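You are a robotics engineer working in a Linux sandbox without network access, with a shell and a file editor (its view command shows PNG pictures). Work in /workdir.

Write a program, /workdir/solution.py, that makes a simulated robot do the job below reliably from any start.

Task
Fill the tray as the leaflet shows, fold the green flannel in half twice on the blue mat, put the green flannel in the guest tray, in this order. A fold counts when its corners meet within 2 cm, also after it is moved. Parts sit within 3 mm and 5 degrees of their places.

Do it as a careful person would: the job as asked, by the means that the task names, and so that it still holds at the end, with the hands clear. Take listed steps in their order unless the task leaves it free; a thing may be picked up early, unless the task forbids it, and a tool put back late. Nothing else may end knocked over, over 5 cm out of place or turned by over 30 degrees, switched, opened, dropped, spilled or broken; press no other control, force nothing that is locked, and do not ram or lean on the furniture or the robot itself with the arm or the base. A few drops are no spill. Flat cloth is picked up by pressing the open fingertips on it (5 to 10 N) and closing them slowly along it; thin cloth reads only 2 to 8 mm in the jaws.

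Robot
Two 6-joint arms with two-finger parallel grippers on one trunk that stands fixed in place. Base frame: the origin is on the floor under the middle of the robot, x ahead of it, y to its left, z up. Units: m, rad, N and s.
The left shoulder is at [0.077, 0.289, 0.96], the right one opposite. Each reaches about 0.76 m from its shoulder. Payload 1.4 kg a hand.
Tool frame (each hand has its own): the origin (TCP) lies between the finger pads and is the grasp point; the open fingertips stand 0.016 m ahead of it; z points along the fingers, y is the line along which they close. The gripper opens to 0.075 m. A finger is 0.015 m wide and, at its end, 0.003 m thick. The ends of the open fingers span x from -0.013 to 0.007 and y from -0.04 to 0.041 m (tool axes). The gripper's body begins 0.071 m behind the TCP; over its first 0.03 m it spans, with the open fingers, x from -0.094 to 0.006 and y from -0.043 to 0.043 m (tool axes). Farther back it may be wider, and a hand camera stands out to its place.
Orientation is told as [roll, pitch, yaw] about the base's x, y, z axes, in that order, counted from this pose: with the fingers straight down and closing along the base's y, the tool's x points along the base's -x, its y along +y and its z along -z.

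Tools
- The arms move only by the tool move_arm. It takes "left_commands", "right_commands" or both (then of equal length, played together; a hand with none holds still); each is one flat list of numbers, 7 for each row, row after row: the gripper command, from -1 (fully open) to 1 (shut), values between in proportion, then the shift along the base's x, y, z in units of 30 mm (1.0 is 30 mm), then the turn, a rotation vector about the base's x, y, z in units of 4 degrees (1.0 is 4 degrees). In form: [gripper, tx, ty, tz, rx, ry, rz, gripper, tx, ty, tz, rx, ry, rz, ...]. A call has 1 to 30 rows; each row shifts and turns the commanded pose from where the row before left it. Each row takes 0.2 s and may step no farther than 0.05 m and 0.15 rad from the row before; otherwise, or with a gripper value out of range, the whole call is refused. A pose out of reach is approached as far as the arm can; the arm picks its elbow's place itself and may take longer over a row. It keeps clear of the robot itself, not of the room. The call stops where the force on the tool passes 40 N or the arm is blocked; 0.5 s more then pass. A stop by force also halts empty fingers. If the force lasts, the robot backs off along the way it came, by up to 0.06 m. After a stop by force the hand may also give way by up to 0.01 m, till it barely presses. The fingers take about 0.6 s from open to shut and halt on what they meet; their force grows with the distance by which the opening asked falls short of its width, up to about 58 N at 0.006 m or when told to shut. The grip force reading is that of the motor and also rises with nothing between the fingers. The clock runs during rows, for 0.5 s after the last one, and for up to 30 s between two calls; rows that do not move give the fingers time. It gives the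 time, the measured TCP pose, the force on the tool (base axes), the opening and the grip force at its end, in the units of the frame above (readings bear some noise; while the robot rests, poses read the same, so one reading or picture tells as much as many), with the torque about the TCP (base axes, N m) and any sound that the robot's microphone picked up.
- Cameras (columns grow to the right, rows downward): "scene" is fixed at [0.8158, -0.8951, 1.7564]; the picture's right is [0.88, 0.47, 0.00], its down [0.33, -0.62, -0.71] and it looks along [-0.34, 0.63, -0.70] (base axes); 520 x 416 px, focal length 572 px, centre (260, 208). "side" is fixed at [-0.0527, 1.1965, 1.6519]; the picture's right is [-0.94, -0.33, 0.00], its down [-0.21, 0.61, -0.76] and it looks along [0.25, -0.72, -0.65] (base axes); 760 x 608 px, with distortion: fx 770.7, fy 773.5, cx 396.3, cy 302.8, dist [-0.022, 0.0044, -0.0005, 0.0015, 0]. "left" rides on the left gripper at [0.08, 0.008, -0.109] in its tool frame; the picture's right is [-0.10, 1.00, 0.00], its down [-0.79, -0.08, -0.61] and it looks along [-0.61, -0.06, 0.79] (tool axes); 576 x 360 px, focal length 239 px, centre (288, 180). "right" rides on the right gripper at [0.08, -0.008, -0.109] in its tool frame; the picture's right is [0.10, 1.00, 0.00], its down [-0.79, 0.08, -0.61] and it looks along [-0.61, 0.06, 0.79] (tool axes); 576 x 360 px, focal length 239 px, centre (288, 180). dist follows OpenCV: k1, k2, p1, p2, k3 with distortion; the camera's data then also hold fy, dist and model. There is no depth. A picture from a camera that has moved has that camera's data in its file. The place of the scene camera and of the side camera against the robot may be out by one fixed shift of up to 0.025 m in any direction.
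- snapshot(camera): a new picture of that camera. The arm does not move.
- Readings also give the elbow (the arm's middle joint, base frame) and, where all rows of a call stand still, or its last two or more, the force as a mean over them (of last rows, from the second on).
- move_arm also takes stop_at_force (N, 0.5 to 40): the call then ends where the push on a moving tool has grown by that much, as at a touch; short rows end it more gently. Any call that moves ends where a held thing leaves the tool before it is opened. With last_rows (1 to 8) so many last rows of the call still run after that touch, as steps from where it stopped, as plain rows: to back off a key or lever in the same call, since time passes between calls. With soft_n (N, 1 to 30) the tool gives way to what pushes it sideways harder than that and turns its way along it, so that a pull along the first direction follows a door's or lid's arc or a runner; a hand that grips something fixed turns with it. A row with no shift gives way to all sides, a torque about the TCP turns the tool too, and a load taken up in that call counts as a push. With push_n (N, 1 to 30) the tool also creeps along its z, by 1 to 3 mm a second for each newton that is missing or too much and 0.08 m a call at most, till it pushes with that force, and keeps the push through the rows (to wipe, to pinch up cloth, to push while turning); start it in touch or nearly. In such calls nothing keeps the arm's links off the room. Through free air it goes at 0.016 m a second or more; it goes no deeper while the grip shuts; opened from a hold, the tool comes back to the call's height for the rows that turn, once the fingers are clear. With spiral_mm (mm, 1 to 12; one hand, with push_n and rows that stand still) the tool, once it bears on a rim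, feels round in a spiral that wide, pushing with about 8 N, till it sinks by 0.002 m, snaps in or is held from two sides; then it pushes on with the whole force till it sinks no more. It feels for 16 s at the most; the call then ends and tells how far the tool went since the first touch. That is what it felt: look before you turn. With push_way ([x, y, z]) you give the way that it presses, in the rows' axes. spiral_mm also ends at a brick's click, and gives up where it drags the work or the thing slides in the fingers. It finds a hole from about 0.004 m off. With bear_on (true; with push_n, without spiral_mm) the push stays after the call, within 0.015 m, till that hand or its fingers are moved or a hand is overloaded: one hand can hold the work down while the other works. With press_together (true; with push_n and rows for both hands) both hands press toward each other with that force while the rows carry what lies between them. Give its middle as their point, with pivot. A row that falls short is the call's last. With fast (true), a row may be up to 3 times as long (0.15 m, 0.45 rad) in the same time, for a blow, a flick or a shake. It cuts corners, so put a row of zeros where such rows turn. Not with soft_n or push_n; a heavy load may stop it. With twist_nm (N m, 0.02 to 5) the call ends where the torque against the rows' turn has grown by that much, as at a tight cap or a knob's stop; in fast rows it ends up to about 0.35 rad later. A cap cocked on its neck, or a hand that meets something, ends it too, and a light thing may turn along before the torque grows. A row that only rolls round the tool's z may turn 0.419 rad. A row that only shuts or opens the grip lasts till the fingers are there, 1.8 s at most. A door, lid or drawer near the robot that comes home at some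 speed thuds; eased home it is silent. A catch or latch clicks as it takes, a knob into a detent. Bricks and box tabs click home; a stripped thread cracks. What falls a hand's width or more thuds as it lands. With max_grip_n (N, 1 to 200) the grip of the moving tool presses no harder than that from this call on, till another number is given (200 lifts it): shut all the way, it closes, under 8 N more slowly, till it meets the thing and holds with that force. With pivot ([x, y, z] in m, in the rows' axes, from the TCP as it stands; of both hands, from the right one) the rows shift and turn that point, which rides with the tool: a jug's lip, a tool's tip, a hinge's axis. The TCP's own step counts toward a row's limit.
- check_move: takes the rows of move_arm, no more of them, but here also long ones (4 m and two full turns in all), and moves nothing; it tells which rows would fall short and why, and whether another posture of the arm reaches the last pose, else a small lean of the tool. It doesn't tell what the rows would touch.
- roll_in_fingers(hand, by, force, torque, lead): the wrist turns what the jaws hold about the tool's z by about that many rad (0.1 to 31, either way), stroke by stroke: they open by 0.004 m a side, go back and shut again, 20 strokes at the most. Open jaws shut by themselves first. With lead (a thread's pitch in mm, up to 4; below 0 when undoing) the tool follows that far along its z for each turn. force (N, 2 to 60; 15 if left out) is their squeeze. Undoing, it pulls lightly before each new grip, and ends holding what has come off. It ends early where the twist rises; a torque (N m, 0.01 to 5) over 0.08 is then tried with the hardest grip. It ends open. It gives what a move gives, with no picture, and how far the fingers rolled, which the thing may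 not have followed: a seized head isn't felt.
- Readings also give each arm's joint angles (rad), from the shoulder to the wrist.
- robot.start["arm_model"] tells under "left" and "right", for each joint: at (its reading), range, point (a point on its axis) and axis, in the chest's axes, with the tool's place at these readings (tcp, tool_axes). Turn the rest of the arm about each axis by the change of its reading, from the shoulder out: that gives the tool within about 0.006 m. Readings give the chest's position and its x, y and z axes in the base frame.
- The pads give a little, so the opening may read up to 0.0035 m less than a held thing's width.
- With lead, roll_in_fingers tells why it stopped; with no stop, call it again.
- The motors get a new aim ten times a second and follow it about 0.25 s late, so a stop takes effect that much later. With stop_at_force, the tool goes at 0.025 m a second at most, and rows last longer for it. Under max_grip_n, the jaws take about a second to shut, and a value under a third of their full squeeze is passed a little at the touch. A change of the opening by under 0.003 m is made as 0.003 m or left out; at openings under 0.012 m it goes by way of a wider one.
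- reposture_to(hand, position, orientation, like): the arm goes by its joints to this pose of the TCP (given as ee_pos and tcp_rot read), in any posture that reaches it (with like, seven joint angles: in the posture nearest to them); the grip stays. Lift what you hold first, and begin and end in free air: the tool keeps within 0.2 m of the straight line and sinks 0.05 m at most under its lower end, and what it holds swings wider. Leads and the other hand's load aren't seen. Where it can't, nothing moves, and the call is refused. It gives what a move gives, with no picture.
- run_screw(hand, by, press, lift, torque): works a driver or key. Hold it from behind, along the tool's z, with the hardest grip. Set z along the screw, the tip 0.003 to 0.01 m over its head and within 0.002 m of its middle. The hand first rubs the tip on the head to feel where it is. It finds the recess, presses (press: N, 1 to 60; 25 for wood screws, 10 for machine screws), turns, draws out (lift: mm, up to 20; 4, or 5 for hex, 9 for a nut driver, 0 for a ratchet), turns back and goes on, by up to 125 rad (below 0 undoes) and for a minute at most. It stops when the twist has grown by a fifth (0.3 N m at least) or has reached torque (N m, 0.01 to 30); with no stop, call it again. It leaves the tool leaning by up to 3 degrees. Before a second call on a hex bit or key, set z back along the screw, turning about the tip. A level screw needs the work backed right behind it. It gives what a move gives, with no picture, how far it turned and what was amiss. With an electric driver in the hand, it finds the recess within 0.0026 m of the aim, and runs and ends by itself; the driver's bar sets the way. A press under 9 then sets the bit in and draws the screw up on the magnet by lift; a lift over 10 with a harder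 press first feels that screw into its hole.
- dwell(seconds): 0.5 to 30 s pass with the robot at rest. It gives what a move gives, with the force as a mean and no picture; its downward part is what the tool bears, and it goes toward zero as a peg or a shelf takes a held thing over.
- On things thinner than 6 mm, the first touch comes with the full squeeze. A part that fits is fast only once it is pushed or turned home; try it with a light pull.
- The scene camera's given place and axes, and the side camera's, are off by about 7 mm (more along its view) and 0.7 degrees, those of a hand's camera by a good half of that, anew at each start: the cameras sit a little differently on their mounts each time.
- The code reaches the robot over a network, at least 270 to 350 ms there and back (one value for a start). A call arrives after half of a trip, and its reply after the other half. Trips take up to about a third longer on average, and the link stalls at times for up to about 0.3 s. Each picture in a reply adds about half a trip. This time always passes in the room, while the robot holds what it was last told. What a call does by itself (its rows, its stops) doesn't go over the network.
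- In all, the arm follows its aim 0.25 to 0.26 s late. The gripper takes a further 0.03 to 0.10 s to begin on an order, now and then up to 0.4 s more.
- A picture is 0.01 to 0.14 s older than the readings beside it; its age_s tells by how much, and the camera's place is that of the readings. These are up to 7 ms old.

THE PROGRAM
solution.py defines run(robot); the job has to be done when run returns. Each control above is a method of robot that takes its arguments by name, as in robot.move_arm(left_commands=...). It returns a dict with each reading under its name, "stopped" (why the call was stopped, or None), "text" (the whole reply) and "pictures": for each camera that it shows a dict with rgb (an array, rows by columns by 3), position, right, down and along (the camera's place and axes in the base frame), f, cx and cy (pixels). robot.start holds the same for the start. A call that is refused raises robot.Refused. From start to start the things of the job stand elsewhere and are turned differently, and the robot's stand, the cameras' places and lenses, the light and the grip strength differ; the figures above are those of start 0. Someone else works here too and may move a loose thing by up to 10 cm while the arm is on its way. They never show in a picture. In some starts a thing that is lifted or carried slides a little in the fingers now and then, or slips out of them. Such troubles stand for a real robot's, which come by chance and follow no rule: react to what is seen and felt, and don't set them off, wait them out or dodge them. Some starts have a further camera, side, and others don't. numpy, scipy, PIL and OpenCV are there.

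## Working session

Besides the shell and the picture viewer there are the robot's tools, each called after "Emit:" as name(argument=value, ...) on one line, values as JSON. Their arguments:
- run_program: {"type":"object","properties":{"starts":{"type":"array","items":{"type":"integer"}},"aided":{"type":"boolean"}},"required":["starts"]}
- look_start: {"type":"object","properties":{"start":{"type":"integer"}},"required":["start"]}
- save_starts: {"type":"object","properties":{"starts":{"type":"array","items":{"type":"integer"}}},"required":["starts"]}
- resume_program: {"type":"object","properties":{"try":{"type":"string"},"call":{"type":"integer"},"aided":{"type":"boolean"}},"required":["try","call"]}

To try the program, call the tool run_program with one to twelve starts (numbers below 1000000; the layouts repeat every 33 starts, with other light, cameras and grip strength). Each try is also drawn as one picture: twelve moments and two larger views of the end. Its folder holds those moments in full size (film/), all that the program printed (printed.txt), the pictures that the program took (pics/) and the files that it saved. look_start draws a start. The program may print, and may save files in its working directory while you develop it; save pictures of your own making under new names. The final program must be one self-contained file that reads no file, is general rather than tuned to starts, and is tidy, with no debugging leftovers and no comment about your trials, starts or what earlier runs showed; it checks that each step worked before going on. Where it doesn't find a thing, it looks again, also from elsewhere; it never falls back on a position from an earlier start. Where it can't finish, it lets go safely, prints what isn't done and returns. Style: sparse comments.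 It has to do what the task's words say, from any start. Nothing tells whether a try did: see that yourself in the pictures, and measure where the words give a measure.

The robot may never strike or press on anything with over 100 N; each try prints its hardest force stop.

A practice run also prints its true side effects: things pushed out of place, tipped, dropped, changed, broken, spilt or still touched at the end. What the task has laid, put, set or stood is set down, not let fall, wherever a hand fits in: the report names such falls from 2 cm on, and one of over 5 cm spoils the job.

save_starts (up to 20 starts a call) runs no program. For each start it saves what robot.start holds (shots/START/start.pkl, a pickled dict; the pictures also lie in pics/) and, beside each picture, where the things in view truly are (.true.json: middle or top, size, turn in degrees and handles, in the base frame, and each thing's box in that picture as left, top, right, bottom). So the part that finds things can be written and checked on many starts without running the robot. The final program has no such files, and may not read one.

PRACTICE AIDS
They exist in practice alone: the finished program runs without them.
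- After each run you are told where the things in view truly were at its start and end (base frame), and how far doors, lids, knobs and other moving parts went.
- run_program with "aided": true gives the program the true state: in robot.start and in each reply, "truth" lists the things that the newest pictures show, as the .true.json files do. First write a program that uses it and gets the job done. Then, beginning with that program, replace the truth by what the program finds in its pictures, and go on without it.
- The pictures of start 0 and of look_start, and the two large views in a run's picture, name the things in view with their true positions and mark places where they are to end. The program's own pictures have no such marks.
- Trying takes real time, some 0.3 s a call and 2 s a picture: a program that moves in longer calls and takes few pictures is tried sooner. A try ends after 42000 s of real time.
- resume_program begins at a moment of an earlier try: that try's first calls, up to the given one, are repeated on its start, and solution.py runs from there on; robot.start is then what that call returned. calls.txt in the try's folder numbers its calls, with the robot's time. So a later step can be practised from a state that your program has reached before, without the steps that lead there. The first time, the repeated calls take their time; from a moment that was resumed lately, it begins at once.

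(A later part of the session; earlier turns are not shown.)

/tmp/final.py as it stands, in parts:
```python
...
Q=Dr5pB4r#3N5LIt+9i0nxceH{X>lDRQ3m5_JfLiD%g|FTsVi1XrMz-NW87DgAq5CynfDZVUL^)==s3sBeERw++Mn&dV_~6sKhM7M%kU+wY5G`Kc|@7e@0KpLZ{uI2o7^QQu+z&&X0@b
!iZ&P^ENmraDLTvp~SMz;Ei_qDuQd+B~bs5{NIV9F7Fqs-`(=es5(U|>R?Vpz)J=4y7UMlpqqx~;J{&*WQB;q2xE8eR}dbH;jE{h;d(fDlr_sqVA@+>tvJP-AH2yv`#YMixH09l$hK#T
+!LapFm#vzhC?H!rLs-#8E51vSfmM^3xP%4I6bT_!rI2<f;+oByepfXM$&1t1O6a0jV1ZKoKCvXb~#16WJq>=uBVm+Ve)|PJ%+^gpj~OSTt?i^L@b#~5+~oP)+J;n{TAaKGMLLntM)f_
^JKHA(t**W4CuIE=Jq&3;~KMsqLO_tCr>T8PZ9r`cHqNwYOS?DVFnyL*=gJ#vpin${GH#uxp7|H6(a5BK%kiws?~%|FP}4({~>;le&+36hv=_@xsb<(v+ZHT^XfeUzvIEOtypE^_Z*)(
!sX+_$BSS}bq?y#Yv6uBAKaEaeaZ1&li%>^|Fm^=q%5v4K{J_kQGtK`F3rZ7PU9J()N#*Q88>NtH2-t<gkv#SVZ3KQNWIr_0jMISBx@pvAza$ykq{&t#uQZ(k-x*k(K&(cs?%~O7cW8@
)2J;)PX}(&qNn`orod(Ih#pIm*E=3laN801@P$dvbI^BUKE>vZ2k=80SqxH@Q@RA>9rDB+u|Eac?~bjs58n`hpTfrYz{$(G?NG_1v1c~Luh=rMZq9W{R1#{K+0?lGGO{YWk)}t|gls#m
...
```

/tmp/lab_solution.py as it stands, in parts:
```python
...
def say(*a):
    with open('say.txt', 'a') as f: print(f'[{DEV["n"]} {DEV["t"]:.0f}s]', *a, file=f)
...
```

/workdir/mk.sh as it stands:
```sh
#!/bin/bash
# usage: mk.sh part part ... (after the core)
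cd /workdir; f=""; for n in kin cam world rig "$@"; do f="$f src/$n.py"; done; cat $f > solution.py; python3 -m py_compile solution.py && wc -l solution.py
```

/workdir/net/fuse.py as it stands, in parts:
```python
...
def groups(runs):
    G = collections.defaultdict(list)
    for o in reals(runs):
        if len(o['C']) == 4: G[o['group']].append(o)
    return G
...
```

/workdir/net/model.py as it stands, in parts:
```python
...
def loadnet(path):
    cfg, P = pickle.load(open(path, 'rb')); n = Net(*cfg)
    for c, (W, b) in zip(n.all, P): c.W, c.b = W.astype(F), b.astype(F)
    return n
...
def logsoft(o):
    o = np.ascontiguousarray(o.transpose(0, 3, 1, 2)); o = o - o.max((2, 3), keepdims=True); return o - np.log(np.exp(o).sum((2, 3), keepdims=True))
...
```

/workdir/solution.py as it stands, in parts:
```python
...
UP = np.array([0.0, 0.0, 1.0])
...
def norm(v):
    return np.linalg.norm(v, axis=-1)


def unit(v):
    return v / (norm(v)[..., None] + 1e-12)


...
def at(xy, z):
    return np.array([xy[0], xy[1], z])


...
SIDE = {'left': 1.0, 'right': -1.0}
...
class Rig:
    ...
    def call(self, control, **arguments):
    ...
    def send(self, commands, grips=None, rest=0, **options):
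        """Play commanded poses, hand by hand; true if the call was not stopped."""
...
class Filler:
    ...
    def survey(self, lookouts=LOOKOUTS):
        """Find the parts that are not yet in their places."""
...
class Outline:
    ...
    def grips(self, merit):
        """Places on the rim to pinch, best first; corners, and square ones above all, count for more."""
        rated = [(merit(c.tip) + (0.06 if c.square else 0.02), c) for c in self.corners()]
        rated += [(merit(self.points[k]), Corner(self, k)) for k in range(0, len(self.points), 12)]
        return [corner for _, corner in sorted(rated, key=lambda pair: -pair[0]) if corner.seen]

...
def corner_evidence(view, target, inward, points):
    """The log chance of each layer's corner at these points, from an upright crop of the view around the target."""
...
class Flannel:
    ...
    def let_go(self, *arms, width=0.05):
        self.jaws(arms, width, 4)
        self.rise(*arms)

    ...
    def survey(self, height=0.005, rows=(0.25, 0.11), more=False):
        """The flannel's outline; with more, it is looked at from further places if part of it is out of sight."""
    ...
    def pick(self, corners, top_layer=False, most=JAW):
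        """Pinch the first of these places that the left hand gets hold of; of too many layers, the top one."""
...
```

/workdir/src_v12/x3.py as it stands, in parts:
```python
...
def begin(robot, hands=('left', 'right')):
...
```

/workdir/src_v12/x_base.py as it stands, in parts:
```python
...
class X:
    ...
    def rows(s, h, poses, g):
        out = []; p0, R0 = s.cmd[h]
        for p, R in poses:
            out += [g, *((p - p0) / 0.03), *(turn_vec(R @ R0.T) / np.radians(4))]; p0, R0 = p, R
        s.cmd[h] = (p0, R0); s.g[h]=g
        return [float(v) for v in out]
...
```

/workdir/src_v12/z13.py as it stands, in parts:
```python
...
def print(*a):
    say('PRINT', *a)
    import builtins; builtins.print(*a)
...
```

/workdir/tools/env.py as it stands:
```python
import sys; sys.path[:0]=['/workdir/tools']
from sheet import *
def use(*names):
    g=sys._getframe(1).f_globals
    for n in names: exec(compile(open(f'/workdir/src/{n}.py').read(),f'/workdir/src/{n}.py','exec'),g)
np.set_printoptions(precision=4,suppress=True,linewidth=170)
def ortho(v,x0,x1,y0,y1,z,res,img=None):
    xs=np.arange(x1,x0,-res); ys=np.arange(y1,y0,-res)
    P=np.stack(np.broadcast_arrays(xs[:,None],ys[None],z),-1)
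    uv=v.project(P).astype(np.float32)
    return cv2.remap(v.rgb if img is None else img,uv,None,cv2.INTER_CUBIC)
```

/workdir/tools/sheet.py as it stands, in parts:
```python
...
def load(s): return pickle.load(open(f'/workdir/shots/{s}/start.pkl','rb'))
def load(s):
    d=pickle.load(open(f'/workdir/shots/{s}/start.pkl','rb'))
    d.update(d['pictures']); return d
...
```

```bash
cd /workdir/net; ls *.py; ls syn_*.npz | wc -l; cat common.py fuse.py; cat synth.py 2>/dev/null || cat gen.py; tail -1 a.log; tail -1 s.log; head -1 a.log; cat go2.sh
```

```text
chk.py
chk2.py
common.py
f3.py
fuse.py
fuse2.py
j1.py
j2.py
j3.py
model.py
pack.py
s1.py
still.py
synth.py
train.py
v1.py
weights_k.py
14
import sys; sys.path[:0]=['/workdir/tools']
from env import *
use('kin','cam','world')
SIZE, PIXEL = 96, 0.0011
def frame(eye, target, inward):
    """virtual camera looking at the target: axes and focal length"""
    z = unit(target - eye); x = unit(cross(z, UP + 0.3 * at(inward, 0)))
    return np.column_stack([x, cross(z, x), z]), norm(target - eye) / PIXEL
def homography(pose, focal, centre, R, f):
    K = np.array([[focal[0], 0, centre[0]], [0, focal[1], centre[1]], [0, 0, 1]]); c = (SIZE - 1) / 2
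    return K @ pose[1].T @ R @ np.linalg.inv([[f, 0, c], [0, f, c], [0, 0, 1]])
def warp(im, H, flags=cv2.INTER_LINEAR): return cv2.warpPerspective(im, H, (SIZE, SIZE), flags=flags | cv2.WARP_INVERSE_MAP)
def pixels(P, eye, R, f):
    c = (P - eye) @ R; return c[..., :2] / c[..., 2:] * f + (SIZE - 1) / 2
def reals(runs):
    out = []
    for r in runs: out += pickle.load(open(f'/workdir/net/real_{r}.pkl', 'rb'))
    for o in out:
        o['rgb'] = cv2.imdecode(o['png'], 1); o['mask'] = cv2.imdecode(o['free'], 0)
        left = o['tag'] == 'BAY' or (o['tag'] == 'F1' and o['camera'] == 'left')
        o['inward'] = np.array([1, -1 if left else 1]) / 2 ** .5
        o['floor'] = TABLE + 0.008 * (o['tag'] == 'BAY')
    return out
COLS = ((255,0,0),(255,255,0),(0,255,255),(255,0,255))
def show(ims, uvs, cols, out, k=2.6, labels=None):
    T = []
    for im, uv in zip(ims, uvs):
        im = cv2.resize(im, None, fx=k, fy=k, interpolation=cv2.INTER_CUBIC)
        for u, c in zip(uv, COLS):
            if np.isfinite(u).all(): cv2.circle(im, tuple(np.round((np.clip(u,-99,300) + .5) * k - .5).astype(int)), 2, c, -1)
        T.append(im)
    sheet(T, cols, out, 1, labels or [''] * len(T))
from model import *
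import collections
from scipy import ndimage
cv2.setNumThreads(1)
def groups(runs):
    G = collections.defaultdict(list)
    for o in reals(runs):
        if len(o['C']) == 4: G[o['group']].append(o)
    return G
def heat(net, g, P, flip=True, scale=1.):
    out = []
    for o in g:
        im, mask, tilt, R, f = real_crop(o, P, o['inward'], scale); x = features(im, mask, tilt)
        lp = logsoft(net(np.array([x, x[:, ::-1]])))
        out.append((.5 * (np.exp(lp[0]) + np.exp(lp[1][..., ::-1])), o['pose'][0], R, f, mask.mean()))
    return out
def truemax(C): return norm(C[:, None, :2] - C[:, :2]).max()
if __name__ == '__main__':
    name = sys.argv[1]; G = groups(sys.argv[2].split(',')); rng = np.random.default_rng(0); res = {}
    nets = {k: loadnet(name.replace('#', str(k)) + '.pkl') for k in range(3)}
    for key, g in G.items():
        o = g[0]; P = at(np.median(o['C'], 0)[:2] + .008 * o['inward'] + rng.standard_normal(2) * .004, o['floor'] + .014)
        res[key] = dict(P=P, C=labels(o), floor=o['floor'], inward=o['inward'], tag=o['tag'], maps=heat(nets[o['start'] % 3], g, P))
    pickle.dump(res, open(f'heat_{name}.pkl', 'wb')); print(len(res), collections.Counter(len(r['maps']) for r in res.values()))
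from common import *
import time
cv2.setNumThreads(1)
U1 = np.array([0,5,10,16,22,28,35,42,50,58,68,80,95,112,132,155.]); N = len(U1)
GU, GV = np.meshgrid(U1, U1, indexing='ij')
I = np.arange(N * N).reshape(N, N)
FACE = np.vstack([np.stack([I[:-1,:-1], I[1:,:-1], I[1:,1:]], -1).reshape(-1,3), np.stack([I[:-1,:-1], I[1:,1:], I[:-1,1:]], -1).reshape(-1,3)])
S2 = 2 * SIZE
def raster(uv, depth, tris, size):
    """index of the nearest triangle per pixel, by painting far to near"""
    P = uv[tris]
    ok = (P.max(1) > 0).all(1) & (P.min(1) < size).all(1) & (np.abs(P).max((1, 2)) < 3000)
    ids = np.flatnonzero(ok); ids = ids[np.argsort(-depth[tris[ids]].mean(1))]
    im = np.full((size, size), -1, np.int32); Q = np.round(P * 16).astype(np.int32); fill = cv2.fillConvexPoly
    for k in ids.tolist(): fill(im, Q[k], k, 8, 4)
    return im
def planes(uv, values, tris):
    A = np.concatenate([uv[tris], np.ones((len(tris), 3, 1))], 2)
    bad = np.abs(np.linalg.det(A)) < 0.3; A[bad] = np.eye(3)
    V = values[tris]; C = np.linalg.solve(A, V); C[bad] = 0; C[bad, 2] = V[bad].mean(1)
    return C.astype(np.float32), V.min(1).astype(np.float32), V.max(1).astype(np.float32)
def smooth(rng, n, cells, size=None):
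    return cv2.resize(rng.standard_normal((cells, cells)).astype(np.float32), size or (n, n), interpolation=cv2.INTER_CUBIC)
def curl(P, rng, way, deep, r, most, sign):
    d = deep - (GU * way[0] + GV * way[1]); d0 = np.maximum(d, 0); phi = np.minimum(d0 / r, most); rest = d0 - r * phi
    P[..., :2] += ((d0 - r * np.sin(phi) - rest * np.cos(most)))[..., None] * way
    h = r * (1 - np.cos(phi)) + rest * np.sin(most)
    P[..., 2] += h if sign > 0 else h.max() * np.exp(-(np.maximum(-d - deep, 0) / 35) ** 2) - h
def layers(rng, count):
    """midsurfaces in mm, bottom to top"""
    sd = rng.choice([4, 6, 8, 11, 16], p=[.2, .3, .25, .15, .1]); diag = np.array([1, -1]) / 2 ** .5
    def off(k=1): return rng.standard_normal(2) * sd * .7 * k + diag * rng.standard_normal() * sd * .7 * k
    o = [np.zeros(2), off()]
    if count == 4:
        b = off() + [0, rng.uniform(0, 9)]; o += [b + off(.8) + np.array([rng.uniform(-2, 10), -rng.uniform(0, 20)]), b]
    if rng.random() < .07: o[rng.integers(count)] += rng.standard_normal(2) * 28
    if count == 2 and rng.random() < .5: o[1] += [rng.uniform(0, 18), 0]
    gx = np.arange(-80, 200, 4.); floor = np.zeros((len(gx), len(gx)), np.float32); out = []
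    wavy = rng.choice([.25, .6, 1.]); hem = rng.random() < .22; hemway = np.eye(2)[rng.integers(2)] if rng.random() < .7 else unit(rng.random(2) + .1)
    hemargs = rng.uniform(28, 60), rng.uniform(18, 45), rng.uniform(.3, 1.2); first_hem = rng.choice([count - 1, count - 2, count - 2, count - 2, max(count - 3, 0)])
    for k in range(count):
        P = np.stack([GU, GV, 0 * GU], -1)
        for a in (0, 1):
            P[..., a] += np.interp(GV if a == 0 else GU, np.arange(0, 160, 31), np.r_[0, rng.standard_normal(5) * 1.6 * wavy * (1 + (k > 0))]) * np.exp(-(GU if a == 0 else GV) / 80)
        P[..., :2] = cv2.blur(P[..., :2] - np.stack([GU, GV], -1), (3, 3)) + np.stack([GU, GV], -1)
        gap = np.abs(smooth(rng, N, 5)) * rng.uniform(0, 1.2) * (k > 0) + 0 * GU
        for _ in range(rng.poisson(wavy * (.25, 1. if count == 2 else .6, 1.8, 1.4)[k])):
            a = rng.integers(2); s, t = (GU, GV) if a else (GV, GU)
            c = rng.uniform(15, 140) if rng.random() < .8 else rng.uniform(-10, 15); h = min(rng.exponential(8) + 2, 26) * (.6 if c < 15 else 1)
            bump = h * np.exp(-((s - c - t * rng.uniform(-.5, .5)) / rng.uniform(16, 34)) ** 2) * np.exp(-(t / rng.uniform(50, 200)) ** 2)
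            gap = np.maximum(gap, bump) + .3 * np.minimum(gap, bump)
        if k >= 2: gap += rng.uniform(0, 1) ** 3 * 9 + rng.uniform(0, 14) * np.clip((GV - 60) / 80, 0, 1) ** 2
        if k in (1, 3): gap += rng.uniform(0, 14) * np.clip((GU - 70) / 70, 0, 1) ** 2
        th = -(o[k] @ diag) / 220 * -1 + rng.standard_normal() * .035
        R = rz(th); flat = P @ R.T + [*o[k], 0]
        def under(Q): return cv2.remap(floor, ((Q[..., 1] + 80) / 4).astype('f'), ((Q[..., 0] + 80) / 4).astype('f'), cv2.INTER_LINEAR, borderMode=cv2.BORDER_REPLICATE)
        curled = False
        if hem and k >= first_hem:
            curl(P, rng, hemway, hemargs[0] + rng.uniform(-6, 6), hemargs[1], hemargs[2] * rng.uniform(.8, 1.1), 1); curled = True
            P[..., :2] -= (P[0, 0, :2] * rng.uniform(.6, 1))
        elif rng.random() < .035:
            way = np.eye(2)[rng.integers(2)] if rng.random() < .3 else unit(np.array([1, 1.]) + rng.uniform(-.4, .4, 2))
            curl(P, rng, way, rng.uniform(24, 45), rng.uniform(4.5, 9), rng.uniform(1.5, np.pi), rng.choice([-1, 1]))
        P = P @ R.T + [*o[k], 0]
        base = under(P) + 3 - rng.uniform(0, 1.) * (k > 0)
        if curled: P[..., 2] = np.maximum(base, P[..., 2] + 3 + 6 * k) + gap * .6
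        else: P[..., 2] += base + gap
        P[..., 2] = np.maximum(P[..., 2], 3); out.append(P)
        uv = (P.reshape(-1, 3)[:, [1, 0]] + 80) / 4; z = P.reshape(-1, 3)[:, 2] + 3
        im = raster(uv, -z, FACE, len(gx)); top = np.where(im >= 0, z[FACE].mean(1)[im], 0).astype(np.float32)
        floor = np.maximum(floor, top); slope = rng.uniform(.08, .65) * 4; f = floor.copy()
        for _ in range(9): f = np.maximum(f, cv2.dilate(f, np.ones((3, 3))) - slope)
        f = cv2.GaussianBlur(f, (0, 0), 1.6); floor = np.maximum(f, cv2.GaussianBlur(floor, (0, 0), .8)); 
    return out
THICK = [3.]
def solid(P, rng):
    du, dv = np.gradient(P, U1, axis=0), np.gradient(P, U1, axis=1); n = unit(np.cross(du, dv)); t = THICK[0]
    V, Nn, T = [(P + t * n).reshape(-1, 3), (P - t * n).reshape(-1, 3)], [n.reshape(-1, 3), -n.reshape(-1, 3)], [FACE, FACE[:, ::-1] + N * N]; base = 2 * N * N
    for p, m, side, flip in ((P[:, 0], n[:, 0], -unit(dv[:, 0]), 0), (P[0], n[0], -unit(du[0]), 1), (P[:, -1], n[:, -1], unit(dv[:, -1]), 1), (P[-1], n[-1], unit(du[-1]), 0)):
        V += [p + t * m, p - t * m]; Nn += [unit(side + .15 * m), side]; a = base + np.arange(N - 1)
        F = np.vstack([np.c_[a, a + N, a + N + 1], np.c_[a, a + N + 1, a + 1]]); T.append(F[:, ::-1] if flip else F); base += 2 * N
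    return np.vstack(V), np.vstack(Nn), np.vstack(T)
def box(lo, hi):
    V, Nn, T = [], [], []
    for a in range(3):
        for s in (0, 1):
            b, c = (a + 1) % 3, (a + 2) % 3; nb, nc = (max(1, int((hi[i] - lo[i]) / 30)) for i in (b, c))
            g = np.zeros((nb + 1, nc + 1, 3)); g[..., a] = (lo, hi)[s][a]; g[..., b] = np.linspace(lo[b], hi[b], nb + 1)[:, None]; g[..., c] = np.linspace(lo[c], hi[c], nc + 1)
            J = np.arange(g.size // 3).reshape(nb + 1, nc + 1) + sum(map(len, V))
            F = np.vstack([np.stack([J[:-1,:-1], J[1:,:-1], J[1:,1:]], -1).reshape(-1,3), np.stack([J[:-1,:-1], J[1:,1:], J[:-1,1:]], -1).reshape(-1,3)])
            V.append(g.reshape(-1, 3)); Nn.append(np.tile(np.eye(3)[a] * (2 * s - 1), (g.size // 3, 1))); T.append(F if s else F[:, ::-1])
    return np.vstack(V), np.vstack(Nn), np.vstack(T)
def draw(things, project, size, depth, normal=None, who=None):
    for k, (V, Nn, T) in enumerate(things):
        uv, d = project(V); a, b = uv[T[:, 1]] - uv[T[:, 0]], uv[T[:, 2]] - uv[T[:, 0]]
        T = T[(a[:, 0] * b[:, 1] - a[:, 1] * b[:, 0] < 0) & (d[T].min(1) > 20)]
        if not len(T): continue
        im = raster(uv, d, T, size); y, x = np.nonzero(im >= 0); t = im[y, x]
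        C, lo, hi = planes(uv, np.c_[d, Nn] if normal is not None else d[:, None], T); xf, yf = x.astype('f'), y.astype('f')
        z = np.clip(C[t, 0, 0] * xf + C[t, 1, 0] * yf + C[t, 2, 0], lo[t, 0], hi[t, 0]); near = z < depth[y, x]
        y, x, t = y[near], x[near], t[near]; depth[y, x] = z[near]
        if normal is not None:
            c = C[t]; normal[y, x] = np.clip(c[:, 0, 1:] * xf[near, None] + c[:, 1, 1:] * yf[near, None] + c[:, 2, 1:], lo[t, 1:], hi[t, 1:]); who[y, x] = k
def shadow_map(things, L):
    z = -L; x = unit(np.cross(z, [0, 1, .01])); R = np.column_stack([x, np.cross(z, x), z]); c = np.array([30, 30, 10]); size, step = 150, 1.5
    def project(V): q = (V - c) @ R.astype(V.dtype); return q[..., :2] / step + size / 2, q[..., 2] + 500
    D = np.full((size, size), 1e4, np.float32); draw(things, project, size, D)
    def lit(P, bias):
        uv, d = project(P); return (d - bias < cv2.remap(D, uv.astype('f'), None, cv2.INTER_NEAREST, borderValue=1e4)).astype('f')
    return lit
GRID = np.stack(np.meshgrid(np.arange(S2), np.arange(S2)), -1).astype('f')
def scene(rng, views=3):
    count = 4 if rng.random() < .88 else 2
    THICK[0] = rng.uniform(2.1, 3.1); Ls = layers(rng, count); things = [solid(P, rng) for P in Ls]; C = np.array([P[0, 0] for P in Ls])
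    bay = rng.random() < .42; lo = np.min([P[..., :2].reshape(-1, 2).min(0) for P in Ls], 0)
    wood = np.array([205, 155, 100.]) * np.exp(rng.standard_normal(3) * .05); mat = np.array([88, 110, 150.]) * np.exp(rng.standard_normal(3) * .07) * rng.uniform(.8, 1.15)
    traycol = np.array([200, 150, 92.]) * np.exp(rng.standard_normal(3) * .05) * rng.uniform(.75, 1.1); green = np.array([165, 208, 158.]) * np.exp(rng.standard_normal(3) * .025)
    Rw = rz(rng.standard_normal() * .09); w = lo - rng.uniform(2, 42, 2)
    if bay:
        for a, b in (((w[0] - 8, w[1] - 8, -8), (w[0], 210, 20)), ((w[0], w[1] - 8, -8), (210, w[1], 20))):
            V, Nn, T = box(a, b); things.append((V @ Rw.T, Nn @ Rw.T, T))
    else: w = lo - rng.uniform(2, 110, 2)
    az = rng.uniform(-np.pi, np.pi); tl = rng.uniform(.05, .85); L = np.array([np.sin(tl) * np.cos(az), np.sin(tl) * np.sin(az), np.cos(tl)])
    az = rng.uniform(-np.pi, np.pi); tl = rng.uniform(.3, 1.3); L2 = np.array([np.sin(tl) * np.cos(az), np.sin(tl) * np.sin(az), np.cos(tl)])
    lit, sky = shadow_map(things, L), shadow_map(things, unit(np.array([0, 0, 1.]) + rng.standard_normal(3) * .08))
    amb, sun, fill, head = rng.uniform(.16, .4), rng.uniform(.15, .6), rng.uniform(0, .3), rng.uniform(0, .22); skyk = rng.uniform(.1, .35)
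    cast = np.exp(rng.standard_normal(3) * [.05, .0, .07]); aok, aos = rng.uniform(.15, .7), rng.uniform(5, 16); occ = rng.uniform(0, .7)
    out = []
    for _ in range(views):
        inward = rz(rng.standard_normal() * .12)[:2, :2] @ np.array([1, 1]) / 2 ** .5
        target = at(np.median(C, 0)[:2] + 8 * inward + rng.standard_normal(2) * rng.choice([5, 10]), 14)
        tilt = rng.uniform(.05, .4) if rng.random() < .25 else rng.uniform(.45, 1.15); az = np.pi / 4 + rng.uniform(-1.1, 1.1); dist = rng.uniform(155, 265)
        eye = target - dist * np.array([np.sin(tilt) * np.cos(az), np.sin(tilt) * np.sin(az), -np.cos(tilt)])
        R, f = frame(eye / 1000, target / 1000, inward); f2 = 2 * f
        def project(V): c = (V - eye) @ R; return c[:, :2] / np.maximum(c[:, 2:], 1) * f2 + (S2 - 1) / 2, c[:, 2]
        rays = (np.dstack([(GRID - (S2 - 1) / 2) / f2, np.ones((S2, S2))]) @ R.T).astype('f')
        depth = (-eye[2] / np.minimum(rays[..., 2], -.02)).astype('f'); normal = np.zeros((S2, S2, 3), 'f'); normal[..., 2] = 1; who = np.full((S2, S2), -1, np.int8)
        draw(things, project, S2, depth, normal, who)
        P = eye.astype('f') + rays * depth[..., None]; q = P[..., :2] @ Rw[:2, :2].astype('f')
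        col = np.empty((S2, S2, 3), 'f'); outside = [(q[..., a] < w[a]) for a in (0, 1)]
        grain = 1 + rng.uniform(.02, .1) * cv2.remap(rng.standard_normal((64, 64)).astype('f'), (q * np.float32(rng.permutation([.01, .12])) + 32) % 63, None, cv2.INTER_LINEAR)
        if bay: col[:] = traycol; col[outside[0]] = wood; col[outside[1]] = wood if rng.random() < .7 else mat
        else: col[:] = mat; col[outside[0] | outside[1]] = wood * 1.1
        col[who >= count] = traycol; cloth = (who >= 0) & (who < count)
        col *= np.where(col[..., 0] > col[..., 2], grain, 1)[..., None]; col[cloth] = green
        tex = cv2.remap(rng.standard_normal((128, 128)).astype('f'), (q * np.float32(rng.uniform(.4, .9)) + 500) % 127, None, cv2.INTER_LINEAR)
        col *= (1 + tex * np.where(cloth, rng.uniform(.005, .035), .012))[..., None]
        Pb = P + normal * 1.2; n = normal
        blot = np.clip(smooth(rng, S2, rng.integers(2, 4)) * rng.uniform(.5, 5) + rng.uniform(0, 3), 0, 1)
        s = cv2.GaussianBlur(lit(Pb, 1.5), (0, 0), rng.uniform(.6, 3.5)); k = cv2.GaussianBlur(sky(P + normal * 2.5, 2), (0, 0), rng.uniform(1.5, 5))
        ao = 0
        for sg in (aos, aos / 3):
            dz = (depth - cv2.GaussianBlur(depth, (0, 0), sg)) if sg < 6 else depth - cv2.resize(cv2.GaussianBlur(depth[::4, ::4], (0, 0), sg / 4), (S2, S2))
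            ao = ao + np.clip((dz - .3) / (sg * .45 + 1.5), 0, 1) / 2
        light = (amb + skyk * (n[..., 2] * .5 + .5) ** 2 + fill * np.maximum(n @ L2.astype('f'), 0) * (.5 + .5 * k)) * (1 - occ * (1 - k)) + sun * np.maximum(n @ L.astype('f'), 0) * s * blot + head * np.maximum(-(n @ R[:, 2].astype('f')), 0)
        light = light * (1 - aok * ao) / (amb + skyk + fill * L2[2] + sun * L[2] + head * .7)
        im = cv2.resize(col * light[..., None] * cast.astype('f'), (SIZE, SIZE), interpolation=cv2.INTER_AREA)
        uv = pixels(C, eye, R, f)
        if count == 2: uv = np.array([uv[0], [np.nan] * 2, [np.nan] * 2, uv[1]])
        out.append((np.clip(im * rng.uniform(.75, 1.1), 0, 255).astype(np.uint8), uv.astype('f'), tilt))
    return out
if __name__ == '__main__':
    rng = np.random.default_rng(int(sys.argv[1])); t = time.time()
    if len(sys.argv) == 2:
        D = [v for _ in range(18) for v in scene(rng, 2)][:35]; print((time.time() - t) / 36)
        show([d[0] for d in D], [d[1][[0, 1, 3, 2]] for d in D], 7, '../v/a.png', 2.5)
    else:
        for part in range(int(sys.argv[2])):
            D = [v for _ in range(1000) for v in scene(rng, 4)]
            np.savez(f'syn_{sys.argv[1]}_{part}.npz', im=np.array([d[0] for d in D]), uv=np.array([d[1] for d in D]), tilt=np.float32([d[2] for d in D])); print(part, time.time() - t, flush=True)
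45000 6830s [2.74 2.88 2.4  2.05] real nll [2.87 4.32 2.98 2.4 ] med [1.4 4.4 1.2 0.9]
60000 7600s [2.81 3.01 2.5  2.12] real nll [3.03 4.31 2.98 2.52] med [1.6 4.8 1.4 0.9]
params 139264
#!/bin/bash
cd /workdir/net
while pgrep -f "synth.py 11" >/dev/null; do sleep 10; done
export OMP_NUM_THREADS=1 OPENBLAS_NUM_THREADS=1
R=045,048,051,s047,s048,s049,s051
nice -n 19 python train.py --name k --init h1.pkl --real .3 --runs $R --steps 12000 --lr .005 > k.log 2>&1
nice -n 19 python train.py --name m --init h1.pkl --real .12 --runs $R --steps 30000 --lr .006 > m.log 2>&1
nice -n 19 python train.py --name n --init h1.pkl --real .3 --runs $R --steps 3000 --lr .004 > n.log 2>&1
```

```bash
cd /workdir/net; cat > j4.py <<'EOF'
# python j4.py NET RUN -> vol_NET_RUN.pkl : per-view log evidence, maximised over low heights for the two lowest layers
from model import *
import re
net = loadnet(sys.argv[1] + '.pkl'); run = sys.argv[2]
use('kin', 'cam', 'world', 'judge')
from fuse import groups
def corner_heat(x):
    return np.exp(logsoft(net(np.ascontiguousarray(x[None], F))))[0].transpose(1, 2, 0)
def view_of(o):
    v = object.__new__(View); v.rgb = o['rgb']; v.free = o['mask']; v.pose = o['pose']; v.focal = o['focal']; v.centre = o['centre']; return v
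rng = np.random.default_rng(0); rows = []; Q = {}
if run == '053':
    items = []
    for st, e in pickle.load(open('ends_053.pkl', 'rb')).items():
        q = e['quad']; C = e['C'][[1, 0, 2, 3]] if st == '209' else e['C']
        items.append((f'053:{st}:0', 'bay', e['views'], C, q[0], unit(q[2] - q[0]), .748, norm(np.roll(q, -1, 0) - q) * 1e3))
else:
    for d in glob.glob(f'/workdir/runs/{run}_start*'):
        for g, l in enumerate(re.findall(r'STATE (\w+) .* true .* quad (\S+)', open(d + '/say.txt').read())): Q[f'{run}:{d.split("start")[1]}:{g}'] = l[0], np.array(eval(l[1]), float)
    items = [(key, Q[key][0], g, g[0]['C'][[0, 1, 3, 2]], np.median(g[0]['C'], 0)[:2] - .008 * g[0]['inward'] + rng.standard_normal(2) * .003, g[0]['inward'], g[0]['floor'], norm(np.roll(Q[key][1], -1, 0) - Q[key][1])) for key, g in groups([run]).items()]
for key, kind, g, C, corner, inward, floor, sides in items:
    if norm(C[:, None, :2] - C[:, :2]).max() > .07: continue
    target = at(corner + 0.008 * inward, floor + 0.014)
    spots, heights = target[:2] + np.mgrid[-0.042:0.043:0.0015, -0.042:0.043:0.0015].reshape(2, -1).T, np.arange(0.002, 0.064, 0.003)
    points = np.stack(np.broadcast_arrays(spots[:, :1], spots[:, 1:], floor + heights), -1)
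    ev = np.array([corner_evidence(view_of(o), target, inward, points) for o in g])
    rows.append(dict(key=key, kind=kind, total=ev.sum(0).astype(np.float16), low=ev[:, :, :5, :2].astype(np.float16), spots=spots, C=C - floor * UP, sides=sides, inward=inward, tilts=[np.arccos(-unit(target - o['pose'][0])[2]) for o in g]))
pickle.dump(rows, open(f'vol_{sys.argv[1]}_{run}.pkl', 'wb')); print(len(rows))
EOF
export OMP_NUM_THREADS=1 OPENBLAS_NUM_THREADS=1; nohup sh -c "python j4.py k2 051; python j4.py k 052; python j4.py p 053; python j4.py h1 053; python j4.py k 053; python j4.py k2 053; python j4.py a 053" > j4a.log 2>&1 &
nohup sh -c "python j4.py h1 051; python j4.py h1 052; python j4.py a 051; python j4.py a 052" > j4b.log 2>&1 &
cd ..; cat > src/e1.py <<'EOF'

def run(robot):
    rig = begin(robot)
    def read(tag, hands=('left',)):
        r = rig.call('dwell', seconds=0.5)
        say(tag, *['%s w%.2f F%.1f' % (h[0], r[h + '_opening'] * 1e3, r[h + '_grasp_force']) for h in hands])
    rig.send({h: [a.aim] * 5 for h, a in rig.arms.items()}, dict.fromkeys(SIDE, 1.0)); read('empty', SIDE); read('empty', SIDE)
    rig.send({h: [a.aim] * 5 for h, a in rig.arms.items()}, dict.fromkeys(SIDE, -1.0)); read('open', SIDE)
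    f = Flannel(rig); outline = f.survey()
    f.pick(outline.grips(lambda s: norm(s - outline.centre))); read('full'); read('full')
    for n in (50, 44, 38, 32, 200):
        rig.send({'left': [f.left.aim] * 3}, max_grip_n=n); read('max%d' % n)
    f.let_go(f.left)
EOF
cp solution.py final_v12.py; ./mk.sh setup parts plan fill outline judge cloth main weights z0 e1 dev
```

```text
3427 solution.py
```

Emit:
run_program(starts=[206,227,170,192,162,185,111,114], aided=true)

```text
start 206: the program ran to its end; ended at 109 s after 59 calls; force stops 0; side effects: none; picture: runs/055_start206/film.png
truly, at the start (base frame, m): green mini bottle middle [0.576, -0.099, 0.781], turned 129.0 degrees; orange mini bottle middle [0.567, -0.234, 0.781], turned 175.0 degrees; pink mini bottle middle [0.504, -0.212, 0.781], turned -125.0 degrees; mini toothpaste middle [0.449, -0.225, 0.782], turned 65.0 degrees; teal dish middle [0.34, -0.16, 0.749], turned -84.0 degrees; lilac soap middle [0.415, -0.109, 0.751], turned -78.0 degrees; china pot middle [0.495, -0.107, 0.762], turned 149.0 degrees; red votive candle middle [0.587, -0.168, 0.754], turned -28.0 degrees; bamboo lid middle [0.38, -0.256, 0.753], turned 78.0 degrees; green flannel middle [0.451, 0.326, 0.764], its own corners [[0.553, 0.374, 0.744], [0.45, 0.294, 0.743], [0.499, 0.268, 0.744], [0.374, 0.459, 0.743]], 24% lying open; blue mat top [0.48, 0.475, 0.74], turned 90.0 degrees; guest tray top [0.398, 0.05, 0.748], turned -90.0 degrees; guest tray middle [0.455, 0.05, 0.754], turned -90.0 degrees
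truly, at the end (base frame, m): green mini bottle middle [0.576, -0.099, 0.781], turned 129.0 degrees; orange mini bottle middle [0.567, -0.234, 0.781], turned 175.0 degrees; pink mini bottle middle [0.504, -0.212, 0.781], turned -125.0 degrees; mini toothpaste middle [0.449, -0.225, 0.782], turned 65.0 degrees; teal dish middle [0.34, -0.16, 0.749], turned -84.0 degrees; lilac soap middle [0.415, -0.109, 0.751], turned -78.0 degrees; china pot middle [0.495, -0.107, 0.762], turned 149.0 degrees; red votive candle middle [0.587, -0.168, 0.754], turned -28.0 degrees; bamboo lid middle [0.38, -0.256, 0.753], turned 78.0 degrees; green flannel middle [0.447, 0.329, 0.763], its own corners [[0.553, 0.371, 0.743], [0.45, 0.294, 0.743], [0.501, 0.273, 0.754], [0.366, 0.457, 0.752]], 24% lying open; blue mat top [0.48, 0.475, 0.74], turned 90.0 degrees; guest tray top [0.398, 0.05, 0.748], turned -90.0 degrees; guest tray middle [0.455, 0.05, 0.754], turned -90.0 degrees; folded cream t-shirt middle [0.449, 0.854, 0.77], turned -89.0 degrees; folded pink t-shirt middle [0.446, 0.861, 0.79], turned -90.0 degrees; folded blue t-shirt middle [0.453, 0.858, 0.75], turned -91.0 degrees

start 227: the program ran to its end; ended at 112 s after 59 calls; force stops 0; side effects: none; picture: runs/055_start227/film.png
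truly, at the start (base frame, m): green mini bottle middle [0.594, -0.286, 0.781], turned -122.0 degrees; orange mini bottle middle [0.66, -0.065, 0.781], turned 57.0 degrees; pink mini bottle middle [0.524, -0.222, 0.781], turned -79.0 degrees; mini toothpaste middle [0.648, -0.247, 0.782], turned 140.0 degrees; teal dish middle [0.342, -0.172, 0.749], turned -103.0 degrees; lilac soap middle [0.441, -0.176, 0.751], turned -99.0 degrees; china pot middle [0.415, -0.3, 0.762], turned -14.0 degrees; red votive candle middle [0.61, -0.166, 0.754], turned -51.0 degrees; bamboo lid middle [0.283, -0.293, 0.753], turned -57.0 degrees; green flannel middle [0.519, 0.288, 0.765], its own corners [[0.629, 0.286, 0.753], [0.511, 0.256, 0.743], [0.555, 0.215, 0.755], [0.477, 0.441, 0.745]], 22% lying open; blue mat top [0.48, 0.425, 0.74], turned 90.0 degrees; guest tray top [0.398, 0.0, 0.748], turned -90.0 degrees; guest tray middle [0.455, 0.0, 0.754], turned -90.0 degrees
truly, at the end (base frame, m): green mini bottle middle [0.594, -0.286, 0.781], turned -122.0 degrees; orange mini bottle middle [0.66, -0.065, 0.781], turned 57.0 degrees; pink mini bottle middle [0.524, -0.222, 0.781], turned -79.0 degrees; mini toothpaste middle [0.648, -0.247, 0.782], turned 140.0 degrees; teal dish middle [0.342, -0.172, 0.749], turned -103.0 degrees; lilac soap middle [0.441, -0.176, 0.751], turned -99.0 degrees; china pot middle [0.415, -0.3, 0.762], turned -14.0 degrees; red votive candle middle [0.61, -0.166, 0.754], turned -51.0 degrees; bamboo lid middle [0.283, -0.293, 0.753], turned -57.0 degrees; green flannel middle [0.516, 0.296, 0.762], its own corners [[0.63, 0.284, 0.747], [0.511, 0.256, 0.743], [0.553, 0.223, 0.772], [0.473, 0.453, 0.743]], 25% lying open; blue mat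 top [0.48, 0.425, 0.74], turned 90.0 degrees; guest tray top [0.398, 0.0, 0.748], turned -90.0 degrees; yellow t-shirt middle [0.783, 0.585, 0.764], its own corners (two of the hem, then the upper outer ends) [[0.757, 0.537, 0.742], [0.726, 0.603, 0.742], [0.752, 0.632, 0.741], [0.84, 0.506, 0.746]], the middle of its top edge [0.779, 0.635, 0.75], 26% lying open; folded cream t-shirt middle [0.449, 0.804, 0.77], turned -89.0 degrees; folded pink t-shirt middle [0.446, 0.811, 0.79], turned -90.0 degrees; folded blue t-shirt middle [0.453, 0.808, 0.75], turned -91.0 degrees

start 170: the program ran to its end; ended at 120 s after 59 calls; force stops 0; side effects: none; picture: runs/055_start170/film.png
truly, at the start (base frame, m): green mini bottle middle [0.535, -0.168, 0.781], turned -31.0 degrees; orange mini bottle middle [0.682, -0.115, 0.781], turned -180.0 degrees; pink mini bottle middle [0.537, -0.244, 0.781], turned 114.0 degrees; mini toothpaste middle [0.612, -0.108, 0.782], turned 159.0 degrees; teal dish middle [0.383, -0.124, 0.749], turned 84.0 degrees; lilac soap middle [0.465, -0.142, 0.751], turned -88.0 degrees; china pot middle [0.461, -0.227, 0.762], turned -163.0 degrees; red votive candle middle [0.656, -0.213, 0.754], turned -156.0 degrees; bamboo lid middle [0.349, -0.223, 0.753], turned 81.0 degrees; green flannel middle [0.526, 0.393, 0.766], its own corners [[0.599, 0.494, 0.743], [0.539, 0.367, 0.743], [0.591, 0.388, 0.763], [0.417, 0.483, 0.743]], 26% lying open; blue mat top [0.53, 0.475, 0.74], turned 90.0 degrees; guest tray top [0.448, 0.05, 0.748], turned -90.0 degrees; guest tray middle [0.505, 0.05, 0.754], turned -90.0 degrees
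truly, at the end (base frame, m): green mini bottle middle [0.535, -0.168, 0.781], turned -31.0 degrees; orange mini bottle middle [0.682, -0.115, 0.781], turned -180.0 degrees; pink mini bottle middle [0.537, -0.244, 0.781], turned 114.0 degrees; mini toothpaste middle [0.612, -0.108, 0.782], turned 159.0 degrees; teal dish middle [0.383, -0.124, 0.749], turned 84.0 degrees; lilac soap middle [0.465, -0.142, 0.751], turned -88.0 degrees; china pot middle [0.461, -0.227, 0.762], turned -163.0 degrees; red votive candle middle [0.656, -0.213, 0.754], turned -156.0 degrees; bamboo lid middle [0.349, -0.223, 0.753], turned 81.0 degrees; green flannel middle [0.521, 0.395, 0.764], its own corners [[0.603, 0.491, 0.743], [0.539, 0.367, 0.743], [0.588, 0.383, 0.771], [0.415, 0.498, 0.743]], 27% lying open; blue mat top [0.53, 0.475, 0.74], turned 90.0 degrees; guest tray top [0.448, 0.05, 0.748], turned -90.0 degrees; folded cream t-shirt middle [0.499, 0.854, 0.77], turned -89.0 degrees; folded pink t-shirt middle [0.495, 0.861, 0.79], turned -90.0 degrees; folded blue t-shirt middle [0.502, 0.858, 0.75], turned -91.0 degrees; guest tray middle [0.505, 0.05, 0.754], turned -90.0 degrees

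start 192: the program ran to its end; ended at 115 s after 59 calls; force stops 0; side effects: none; picture: runs/055_start192/film.png
truly, at the start (base frame, m): green mini bottle middle [0.369, -0.141, 0.781], turned -86.0 degrees; orange mini bottle middle [0.456, -0.22, 0.781], turned -81.0 degrees; pink mini bottle middle [0.615, -0.047, 0.781], turned -59.0 degrees; mini toothpaste middle [0.502, -0.093, 0.782], turned 25.0 degrees; teal dish middle [0.268, -0.084, 0.749], turned -86.0 degrees; lilac soap middle [0.364, -0.084, 0.751], turned 11.0 degrees; china pot middle [0.363, -0.213, 0.762], turned -14.0 degrees; red votive candle middle [0.519, -0.161, 0.754], turned 90.0 degrees; bamboo lid middle [0.247, -0.189, 0.753], turned 98.0 degrees; green flannel middle [0.411, 0.392, 0.765], its own corners [[0.489, 0.431, 0.749], [0.426, 0.362, 0.744], [0.474, 0.364, 0.762], [0.289, 0.483, 0.744]], 22% lying open; blue mat top [0.43, 0.525, 0.74], turned 90.0 degrees; guest tray top [0.348, 0.1, 0.748], turned -90.0 degrees; guest tray middle [0.405, 0.1, 0.754], turned -90.0 degrees
truly, at the end (base frame, m): green mini bottle middle [0.369, -0.141, 0.781], turned -86.0 degrees; orange mini bottle middle [0.456, -0.22, 0.781], turned -81.0 degrees; pink mini bottle middle [0.615, -0.047, 0.781], turned -59.0 degrees; mini toothpaste middle [0.502, -0.093, 0.782], turned 25.0 degrees; teal dish middle [0.268, -0.084, 0.749], turned -86.0 degrees; lilac soap middle [0.364, -0.084, 0.751], turned 11.0 degrees; china pot middle [0.363, -0.213, 0.762], turned -14.0 degrees; red votive candle middle [0.519, -0.161, 0.754], turned 90.0 degrees; bamboo lid middle [0.247, -0.189, 0.753], turned 98.0 degrees; green flannel middle [0.403, 0.396, 0.763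], its own corners [[0.487, 0.43, 0.752], [0.426, 0.362, 0.744], [0.468, 0.37, 0.776], [0.279, 0.493, 0.746]], 25% lying open; blue mat top [0.43, 0.525, 0.74], turned 90.0 degrees; guest tray top [0.348, 0.1, 0.748], turned -90.0 degrees; guest tray middle [0.405, 0.1, 0.754], turned -90.0 degrees; folded cream t-shirt middle [0.399, 0.904, 0.77], turned -89.0 degrees

start 162: the program ran to its end; ended at 118 s after 59 calls; force stops 0; side effects: none; picture: runs/055_start162/film.png
truly, at the start (base frame, m): green mini bottle middle [0.54, -0.191, 0.781], turned 6.0 degrees; orange mini bottle middle [0.652, -0.211, 0.781], turned -180.0 degrees; pink mini bottle middle [0.667, -0.308, 0.781], turned 117.0 degrees; mini toothpaste middle [0.446, -0.198, 0.782], turned -131.0 degrees; teal dish middle [0.545, -0.294, 0.749], turned -177.0 degrees; lilac soap middle [0.427, -0.27, 0.751], turned -101.0 degrees; china pot middle [0.349, -0.361, 0.762], turned 150.0 degrees; red votive candle middle [0.567, -0.365, 0.754], turned 149.0 degrees; bamboo lid middle [0.356, -0.279, 0.753], turned 114.0 degrees; green flannel middle [0.557, 0.307, 0.763], its own corners [[0.671, 0.331, 0.745], [0.552, 0.273, 0.743], [0.596, 0.244, 0.745], [0.51, 0.455, 0.743]], 23% lying open; blue mat top [0.53, 0.375, 0.74], turned 90.0 degrees; guest tray top [0.448, -0.05, 0.748], turned -90.0 degrees; guest tray middle [0.505, -0.05, 0.754], turned -90.0 degrees
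truly, at the end (base frame, m): green mini bottle middle [0.54, -0.191, 0.781], turned 6.0 degrees; orange mini bottle middle [0.652, -0.211, 0.781], turned -180.0 degrees; pink mini bottle middle [0.667, -0.308, 0.781], turned 117.0 degrees; mini toothpaste middle [0.446, -0.198, 0.782], turned -131.0 degrees; teal dish middle [0.545, -0.294, 0.749], turned -177.0 degrees; lilac soap middle [0.427, -0.27, 0.751], turned -101.0 degrees; china pot middle [0.349, -0.361, 0.762], turned 150.0 degrees; red votive candle middle [0.567, -0.365, 0.754], turned 149.0 degrees; bamboo lid middle [0.356, -0.279, 0.753], turned 114.0 degrees; green flannel middle [0.555, 0.309, 0.763], its own corners [[0.671, 0.331, 0.745], [0.552, 0.273, 0.743], [0.598, 0.244, 0.748], [0.507, 0.458, 0.743]], 25% lying open; blue mat top [0.53, 0.375, 0.74], turned 90.0 degrees; guest tray top [0.448, -0.05, 0.748], turned -90.0 degrees; folded cream t-shirt middle [0.499, 0.754, 0.77], turned -89.0 degrees; yellow t-shirt middle [0.833, 0.535, 0.764], its own corners (two of the hem, then the upper outer ends) [[0.807, 0.487, 0.742], [0.776, 0.553, 0.742], [0.802, 0.582, 0.741], [0.89, 0.456, 0.746]], the middle of its top edge [0.829, 0.585, 0.75], 26% lying open; folded pink t-shirt middle [0.496, 0.761, 0.79], turned -90.0 degrees; folded blue t-shirt middle [0.503, 0.758, 0.75], turned -91.0 degrees

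start 185: the program ran to its end; ended at 113 s after 59 calls; force stops 0; side effects: none; picture: runs/055_start185/film.png
truly, at the start (base frame, m): green mini bottle middle [0.546, -0.232, 0.781], turned -146.0 degrees; orange mini bottle middle [0.448, -0.105, 0.781], turned 1.0 degrees; pink mini bottle middle [0.56, -0.054, 0.781], turned -34.0 degrees; mini toothpaste middle [0.45, -0.179, 0.782], turned 18.0 degrees; teal dish middle [0.219, -0.168, 0.749], turned -12.0 degrees; lilac soap middle [0.314, -0.117, 0.751], turned 69.0 degrees; china pot middle [0.316, -0.225, 0.762], turned -85.0 degrees; red votive candle middle [0.419, -0.247, 0.754], turned -17.0 degrees; bamboo lid middle [0.229, -0.279, 0.753], turned 143.0 degrees; green flannel middle [0.345, 0.362, 0.763], its own corners [[0.454, 0.399, 0.745], [0.342, 0.327, 0.743], [0.39, 0.302, 0.749], [0.285, 0.502, 0.743]], 24% lying open; blue mat top [0.38, 0.475, 0.74], turned 90.0 degrees; guest tray top [0.298, 0.05, 0.748], turned -90.0 degrees; guest tray middle [0.355, 0.05, 0.754], turned -90.0 degrees; leaflet middle [0.713, -0.029, 0.873], turned -85.0 degrees
truly, at the end (base frame, m): green mini bottle middle [0.546, -0.232, 0.781], turned -146.0 degrees; orange mini bottle middle [0.448, -0.105, 0.781], turned 1.0 degrees; pink mini bottle middle [0.56, -0.054, 0.781], turned -34.0 degrees; mini toothpaste middle [0.45, -0.179, 0.782], turned 18.0 degrees; lilac soap middle [0.314, -0.117, 0.751], turned 69.0 degrees; china pot middle [0.316, -0.225, 0.762], turned -85.0 degrees; red votive candle middle [0.419, -0.247, 0.754], turned -17.0 degrees; bamboo lid middle [0.229, -0.279, 0.753], turned 143.0 degrees; green flannel middle [0.341, 0.367, 0.761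], its own corners [[0.454, 0.397, 0.744], [0.342, 0.327, 0.744], [0.39, 0.312, 0.758], [0.28, 0.503, 0.743]], 25% lying open; blue mat top [0.38, 0.475, 0.74], turned 90.0 degrees; guest tray top [0.298, 0.05, 0.748], turned -90.0 degrees; folded cream t-shirt middle [0.349, 0.854, 0.77], turned -89.0 degrees; folded pink t-shirt middle [0.345, 0.861, 0.79], turned -90.0 degrees; folded blue t-shirt middle [0.352, 0.858, 0.75], turned -91.0 degrees; yellow t-shirt middle [0.682, 0.635, 0.764], its own corners (two of the hem, then the upper outer ends) [[0.656, 0.587, 0.742], [0.625, 0.653, 0.742], [0.651, 0.682, 0.741], [0.739, 0.556, 0.746]], the middle of its top edge [0.678, 0.686, 0.75], 26% lying open

start 111: the program ran to its end; ended at 114 s after 59 calls; force stops 0; side effects: none; picture: runs/055_start111/film.png
truly, at the start (base frame, m): green mini bottle middle [0.662, -0.234, 0.781], turned 101.0 degrees; orange mini bottle middle [0.652, -0.401, 0.781], turned 58.0 degrees; pink mini bottle middle [0.419, -0.261, 0.781], turned -14.0 degrees; mini toothpaste middle [0.638, -0.32, 0.782], turned -108.0 degrees; teal dish middle [0.34, -0.301, 0.749], turned -118.0 degrees; lilac soap middle [0.525, -0.303, 0.751], turned 129.0 degrees; china pot middle [0.424, -0.345, 0.762], turned -96.0 degrees; red votive candle middle [0.583, -0.392, 0.754], turned 95.0 degrees; bamboo lid middle [0.342, -0.4, 0.753], turned -4.0 degrees; green flannel middle [0.451, 0.213, 0.764], its own corners [[0.535, 0.236, 0.745], [0.454, 0.188, 0.743], [0.514, 0.18, 0.757], [0.36, 0.333, 0.743]], 21% lying open; blue mat top [0.48, 0.325, 0.74], turned 90.0 degrees; guest tray top [0.398, -0.1, 0.748], turned -90.0 degrees; guest tray middle [0.455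, -0.1, 0.754], turned -90.0 degrees
truly, at the end (base frame, m): green mini bottle middle [0.662, -0.234, 0.781], turned 101.0 degrees; orange mini bottle middle [0.652, -0.401, 0.781], turned 58.0 degrees; pink mini bottle middle [0.419, -0.261, 0.781], turned -14.0 degrees; mini toothpaste middle [0.638, -0.32, 0.782], turned -108.0 degrees; teal dish middle [0.34, -0.301, 0.749], turned -118.0 degrees; lilac soap middle [0.525, -0.303, 0.751], turned 129.0 degrees; china pot middle [0.424, -0.345, 0.762], turned -96.0 degrees; red votive candle middle [0.583, -0.392, 0.754], turned 95.0 degrees; bamboo lid middle [0.342, -0.4, 0.753], turned -4.0 degrees; green flannel middle [0.446, 0.217, 0.763], its own corners [[0.533, 0.234, 0.745], [0.454, 0.188, 0.743], [0.512, 0.185, 0.763], [0.352, 0.338, 0.743]], 22% lying open; blue mat top [0.48, 0.325, 0.74], turned 90.0 degrees; guest tray top [0.398, -0.1, 0.748], turned -90.0 degrees; folded cream t-shirt middle [0.449, 0.704, 0.77], turned -89.0 degrees; folded pink t-shirt middle [0.446, 0.711, 0.79], turned -90.0 degrees; folded blue t-shirt middle [0.453, 0.708, 0.75], turned -91.0 degrees; yellow t-shirt middle [0.783, 0.485, 0.764], its own corners (two of the hem, then the upper outer ends) [[0.757, 0.437, 0.742], [0.726, 0.503, 0.742], [0.752, 0.532, 0.741], [0.84, 0.406, 0.746]], the middle of its top edge [0.779, 0.535, 0.75], 26% lying open

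start 114: the program ran to its end; ended at 106 s after 60 calls; force stops 0; side effects: none; picture: runs/055_start114/film.png
truly, at the start (base frame, m): green mini bottle middle [0.448, -0.092, 0.781], turned -130.0 degrees; orange mini bottle middle [0.381, -0.175, 0.781], turned -68.0 degrees; pink mini bottle middle [0.194, -0.051, 0.781], turned -68.0 degrees; mini toothpaste middle [0.523, -0.159, 0.782], turned -101.0 degrees; teal dish middle [0.32, -0.084, 0.749], turned 1.0 degrees; lilac soap middle [0.201, -0.198, 0.751], turned -156.0 degrees; china pot middle [0.305, -0.204, 0.762], turned 17.0 degrees; red votive candle middle [0.515, -0.053, 0.754], turned -26.0 degrees; bamboo lid middle [0.22, -0.13, 0.753], turned 7.0 degrees; green flannel middle [0.456, 0.425, 0.765], its own corners [[0.562, 0.461, 0.744], [0.457, 0.39, 0.744], [0.496, 0.349, 0.746], [0.377, 0.564, 0.745]], 24% lying open; blue mat top [0.38, 0.525, 0.74], turned 90.0 degrees; guest tray top [0.298, 0.1, 0.748], turned -90.0 degrees; guest tray middle [0.355, 0.1, 0.754], turned -90.0 degrees
truly, at the end (base frame, m): green mini bottle middle [0.448, -0.092, 0.781], turned -130.0 degrees; orange mini bottle middle [0.381, -0.175, 0.781], turned -68.0 degrees; pink mini bottle middle [0.194, -0.051, 0.781], turned -68.0 degrees; mini toothpaste middle [0.523, -0.159, 0.782], turned -101.0 degrees; teal dish middle [0.32, -0.084, 0.749], turned 1.0 degrees; lilac soap middle [0.201, -0.198, 0.751], turned -156.0 degrees; china pot middle [0.305, -0.204, 0.762], turned 17.0 degrees; red votive candle middle [0.515, -0.053, 0.754], turned -26.0 degrees; bamboo lid middle [0.22, -0.13, 0.753], turned 7.0 degrees; green flannel middle [0.452, 0.429, 0.762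], its own corners [[0.562, 0.46, 0.743], [0.456, 0.39, 0.744], [0.499, 0.353, 0.762], [0.388, 0.557, 0.751]], 25% lying open; blue mat top [0.38, 0.525, 0.74], turned 90.0 degrees; guest tray top [0.298, 0.1, 0.748], turned -90.0 degrees; yellow t-shirt middle [0.682, 0.685, 0.764], its own corners (two of the hem, then the upper outer ends) [[0.656, 0.637, 0.742], [0.625, 0.703, 0.742], [0.651, 0.732, 0.741], [0.739, 0.606, 0.746]], the middle of its top edge [0.678, 0.736, 0.75], 26% lying open; folded cream t-shirt middle [0.349, 0.904, 0.77], turned -89.0 degrees; folded pink t-shirt middle [0.345, 0.911, 0.79], turned -90.0 degrees; folded blue t-shirt middle [0.352, 0.908, 0.75], turned -91.0 degrees
```

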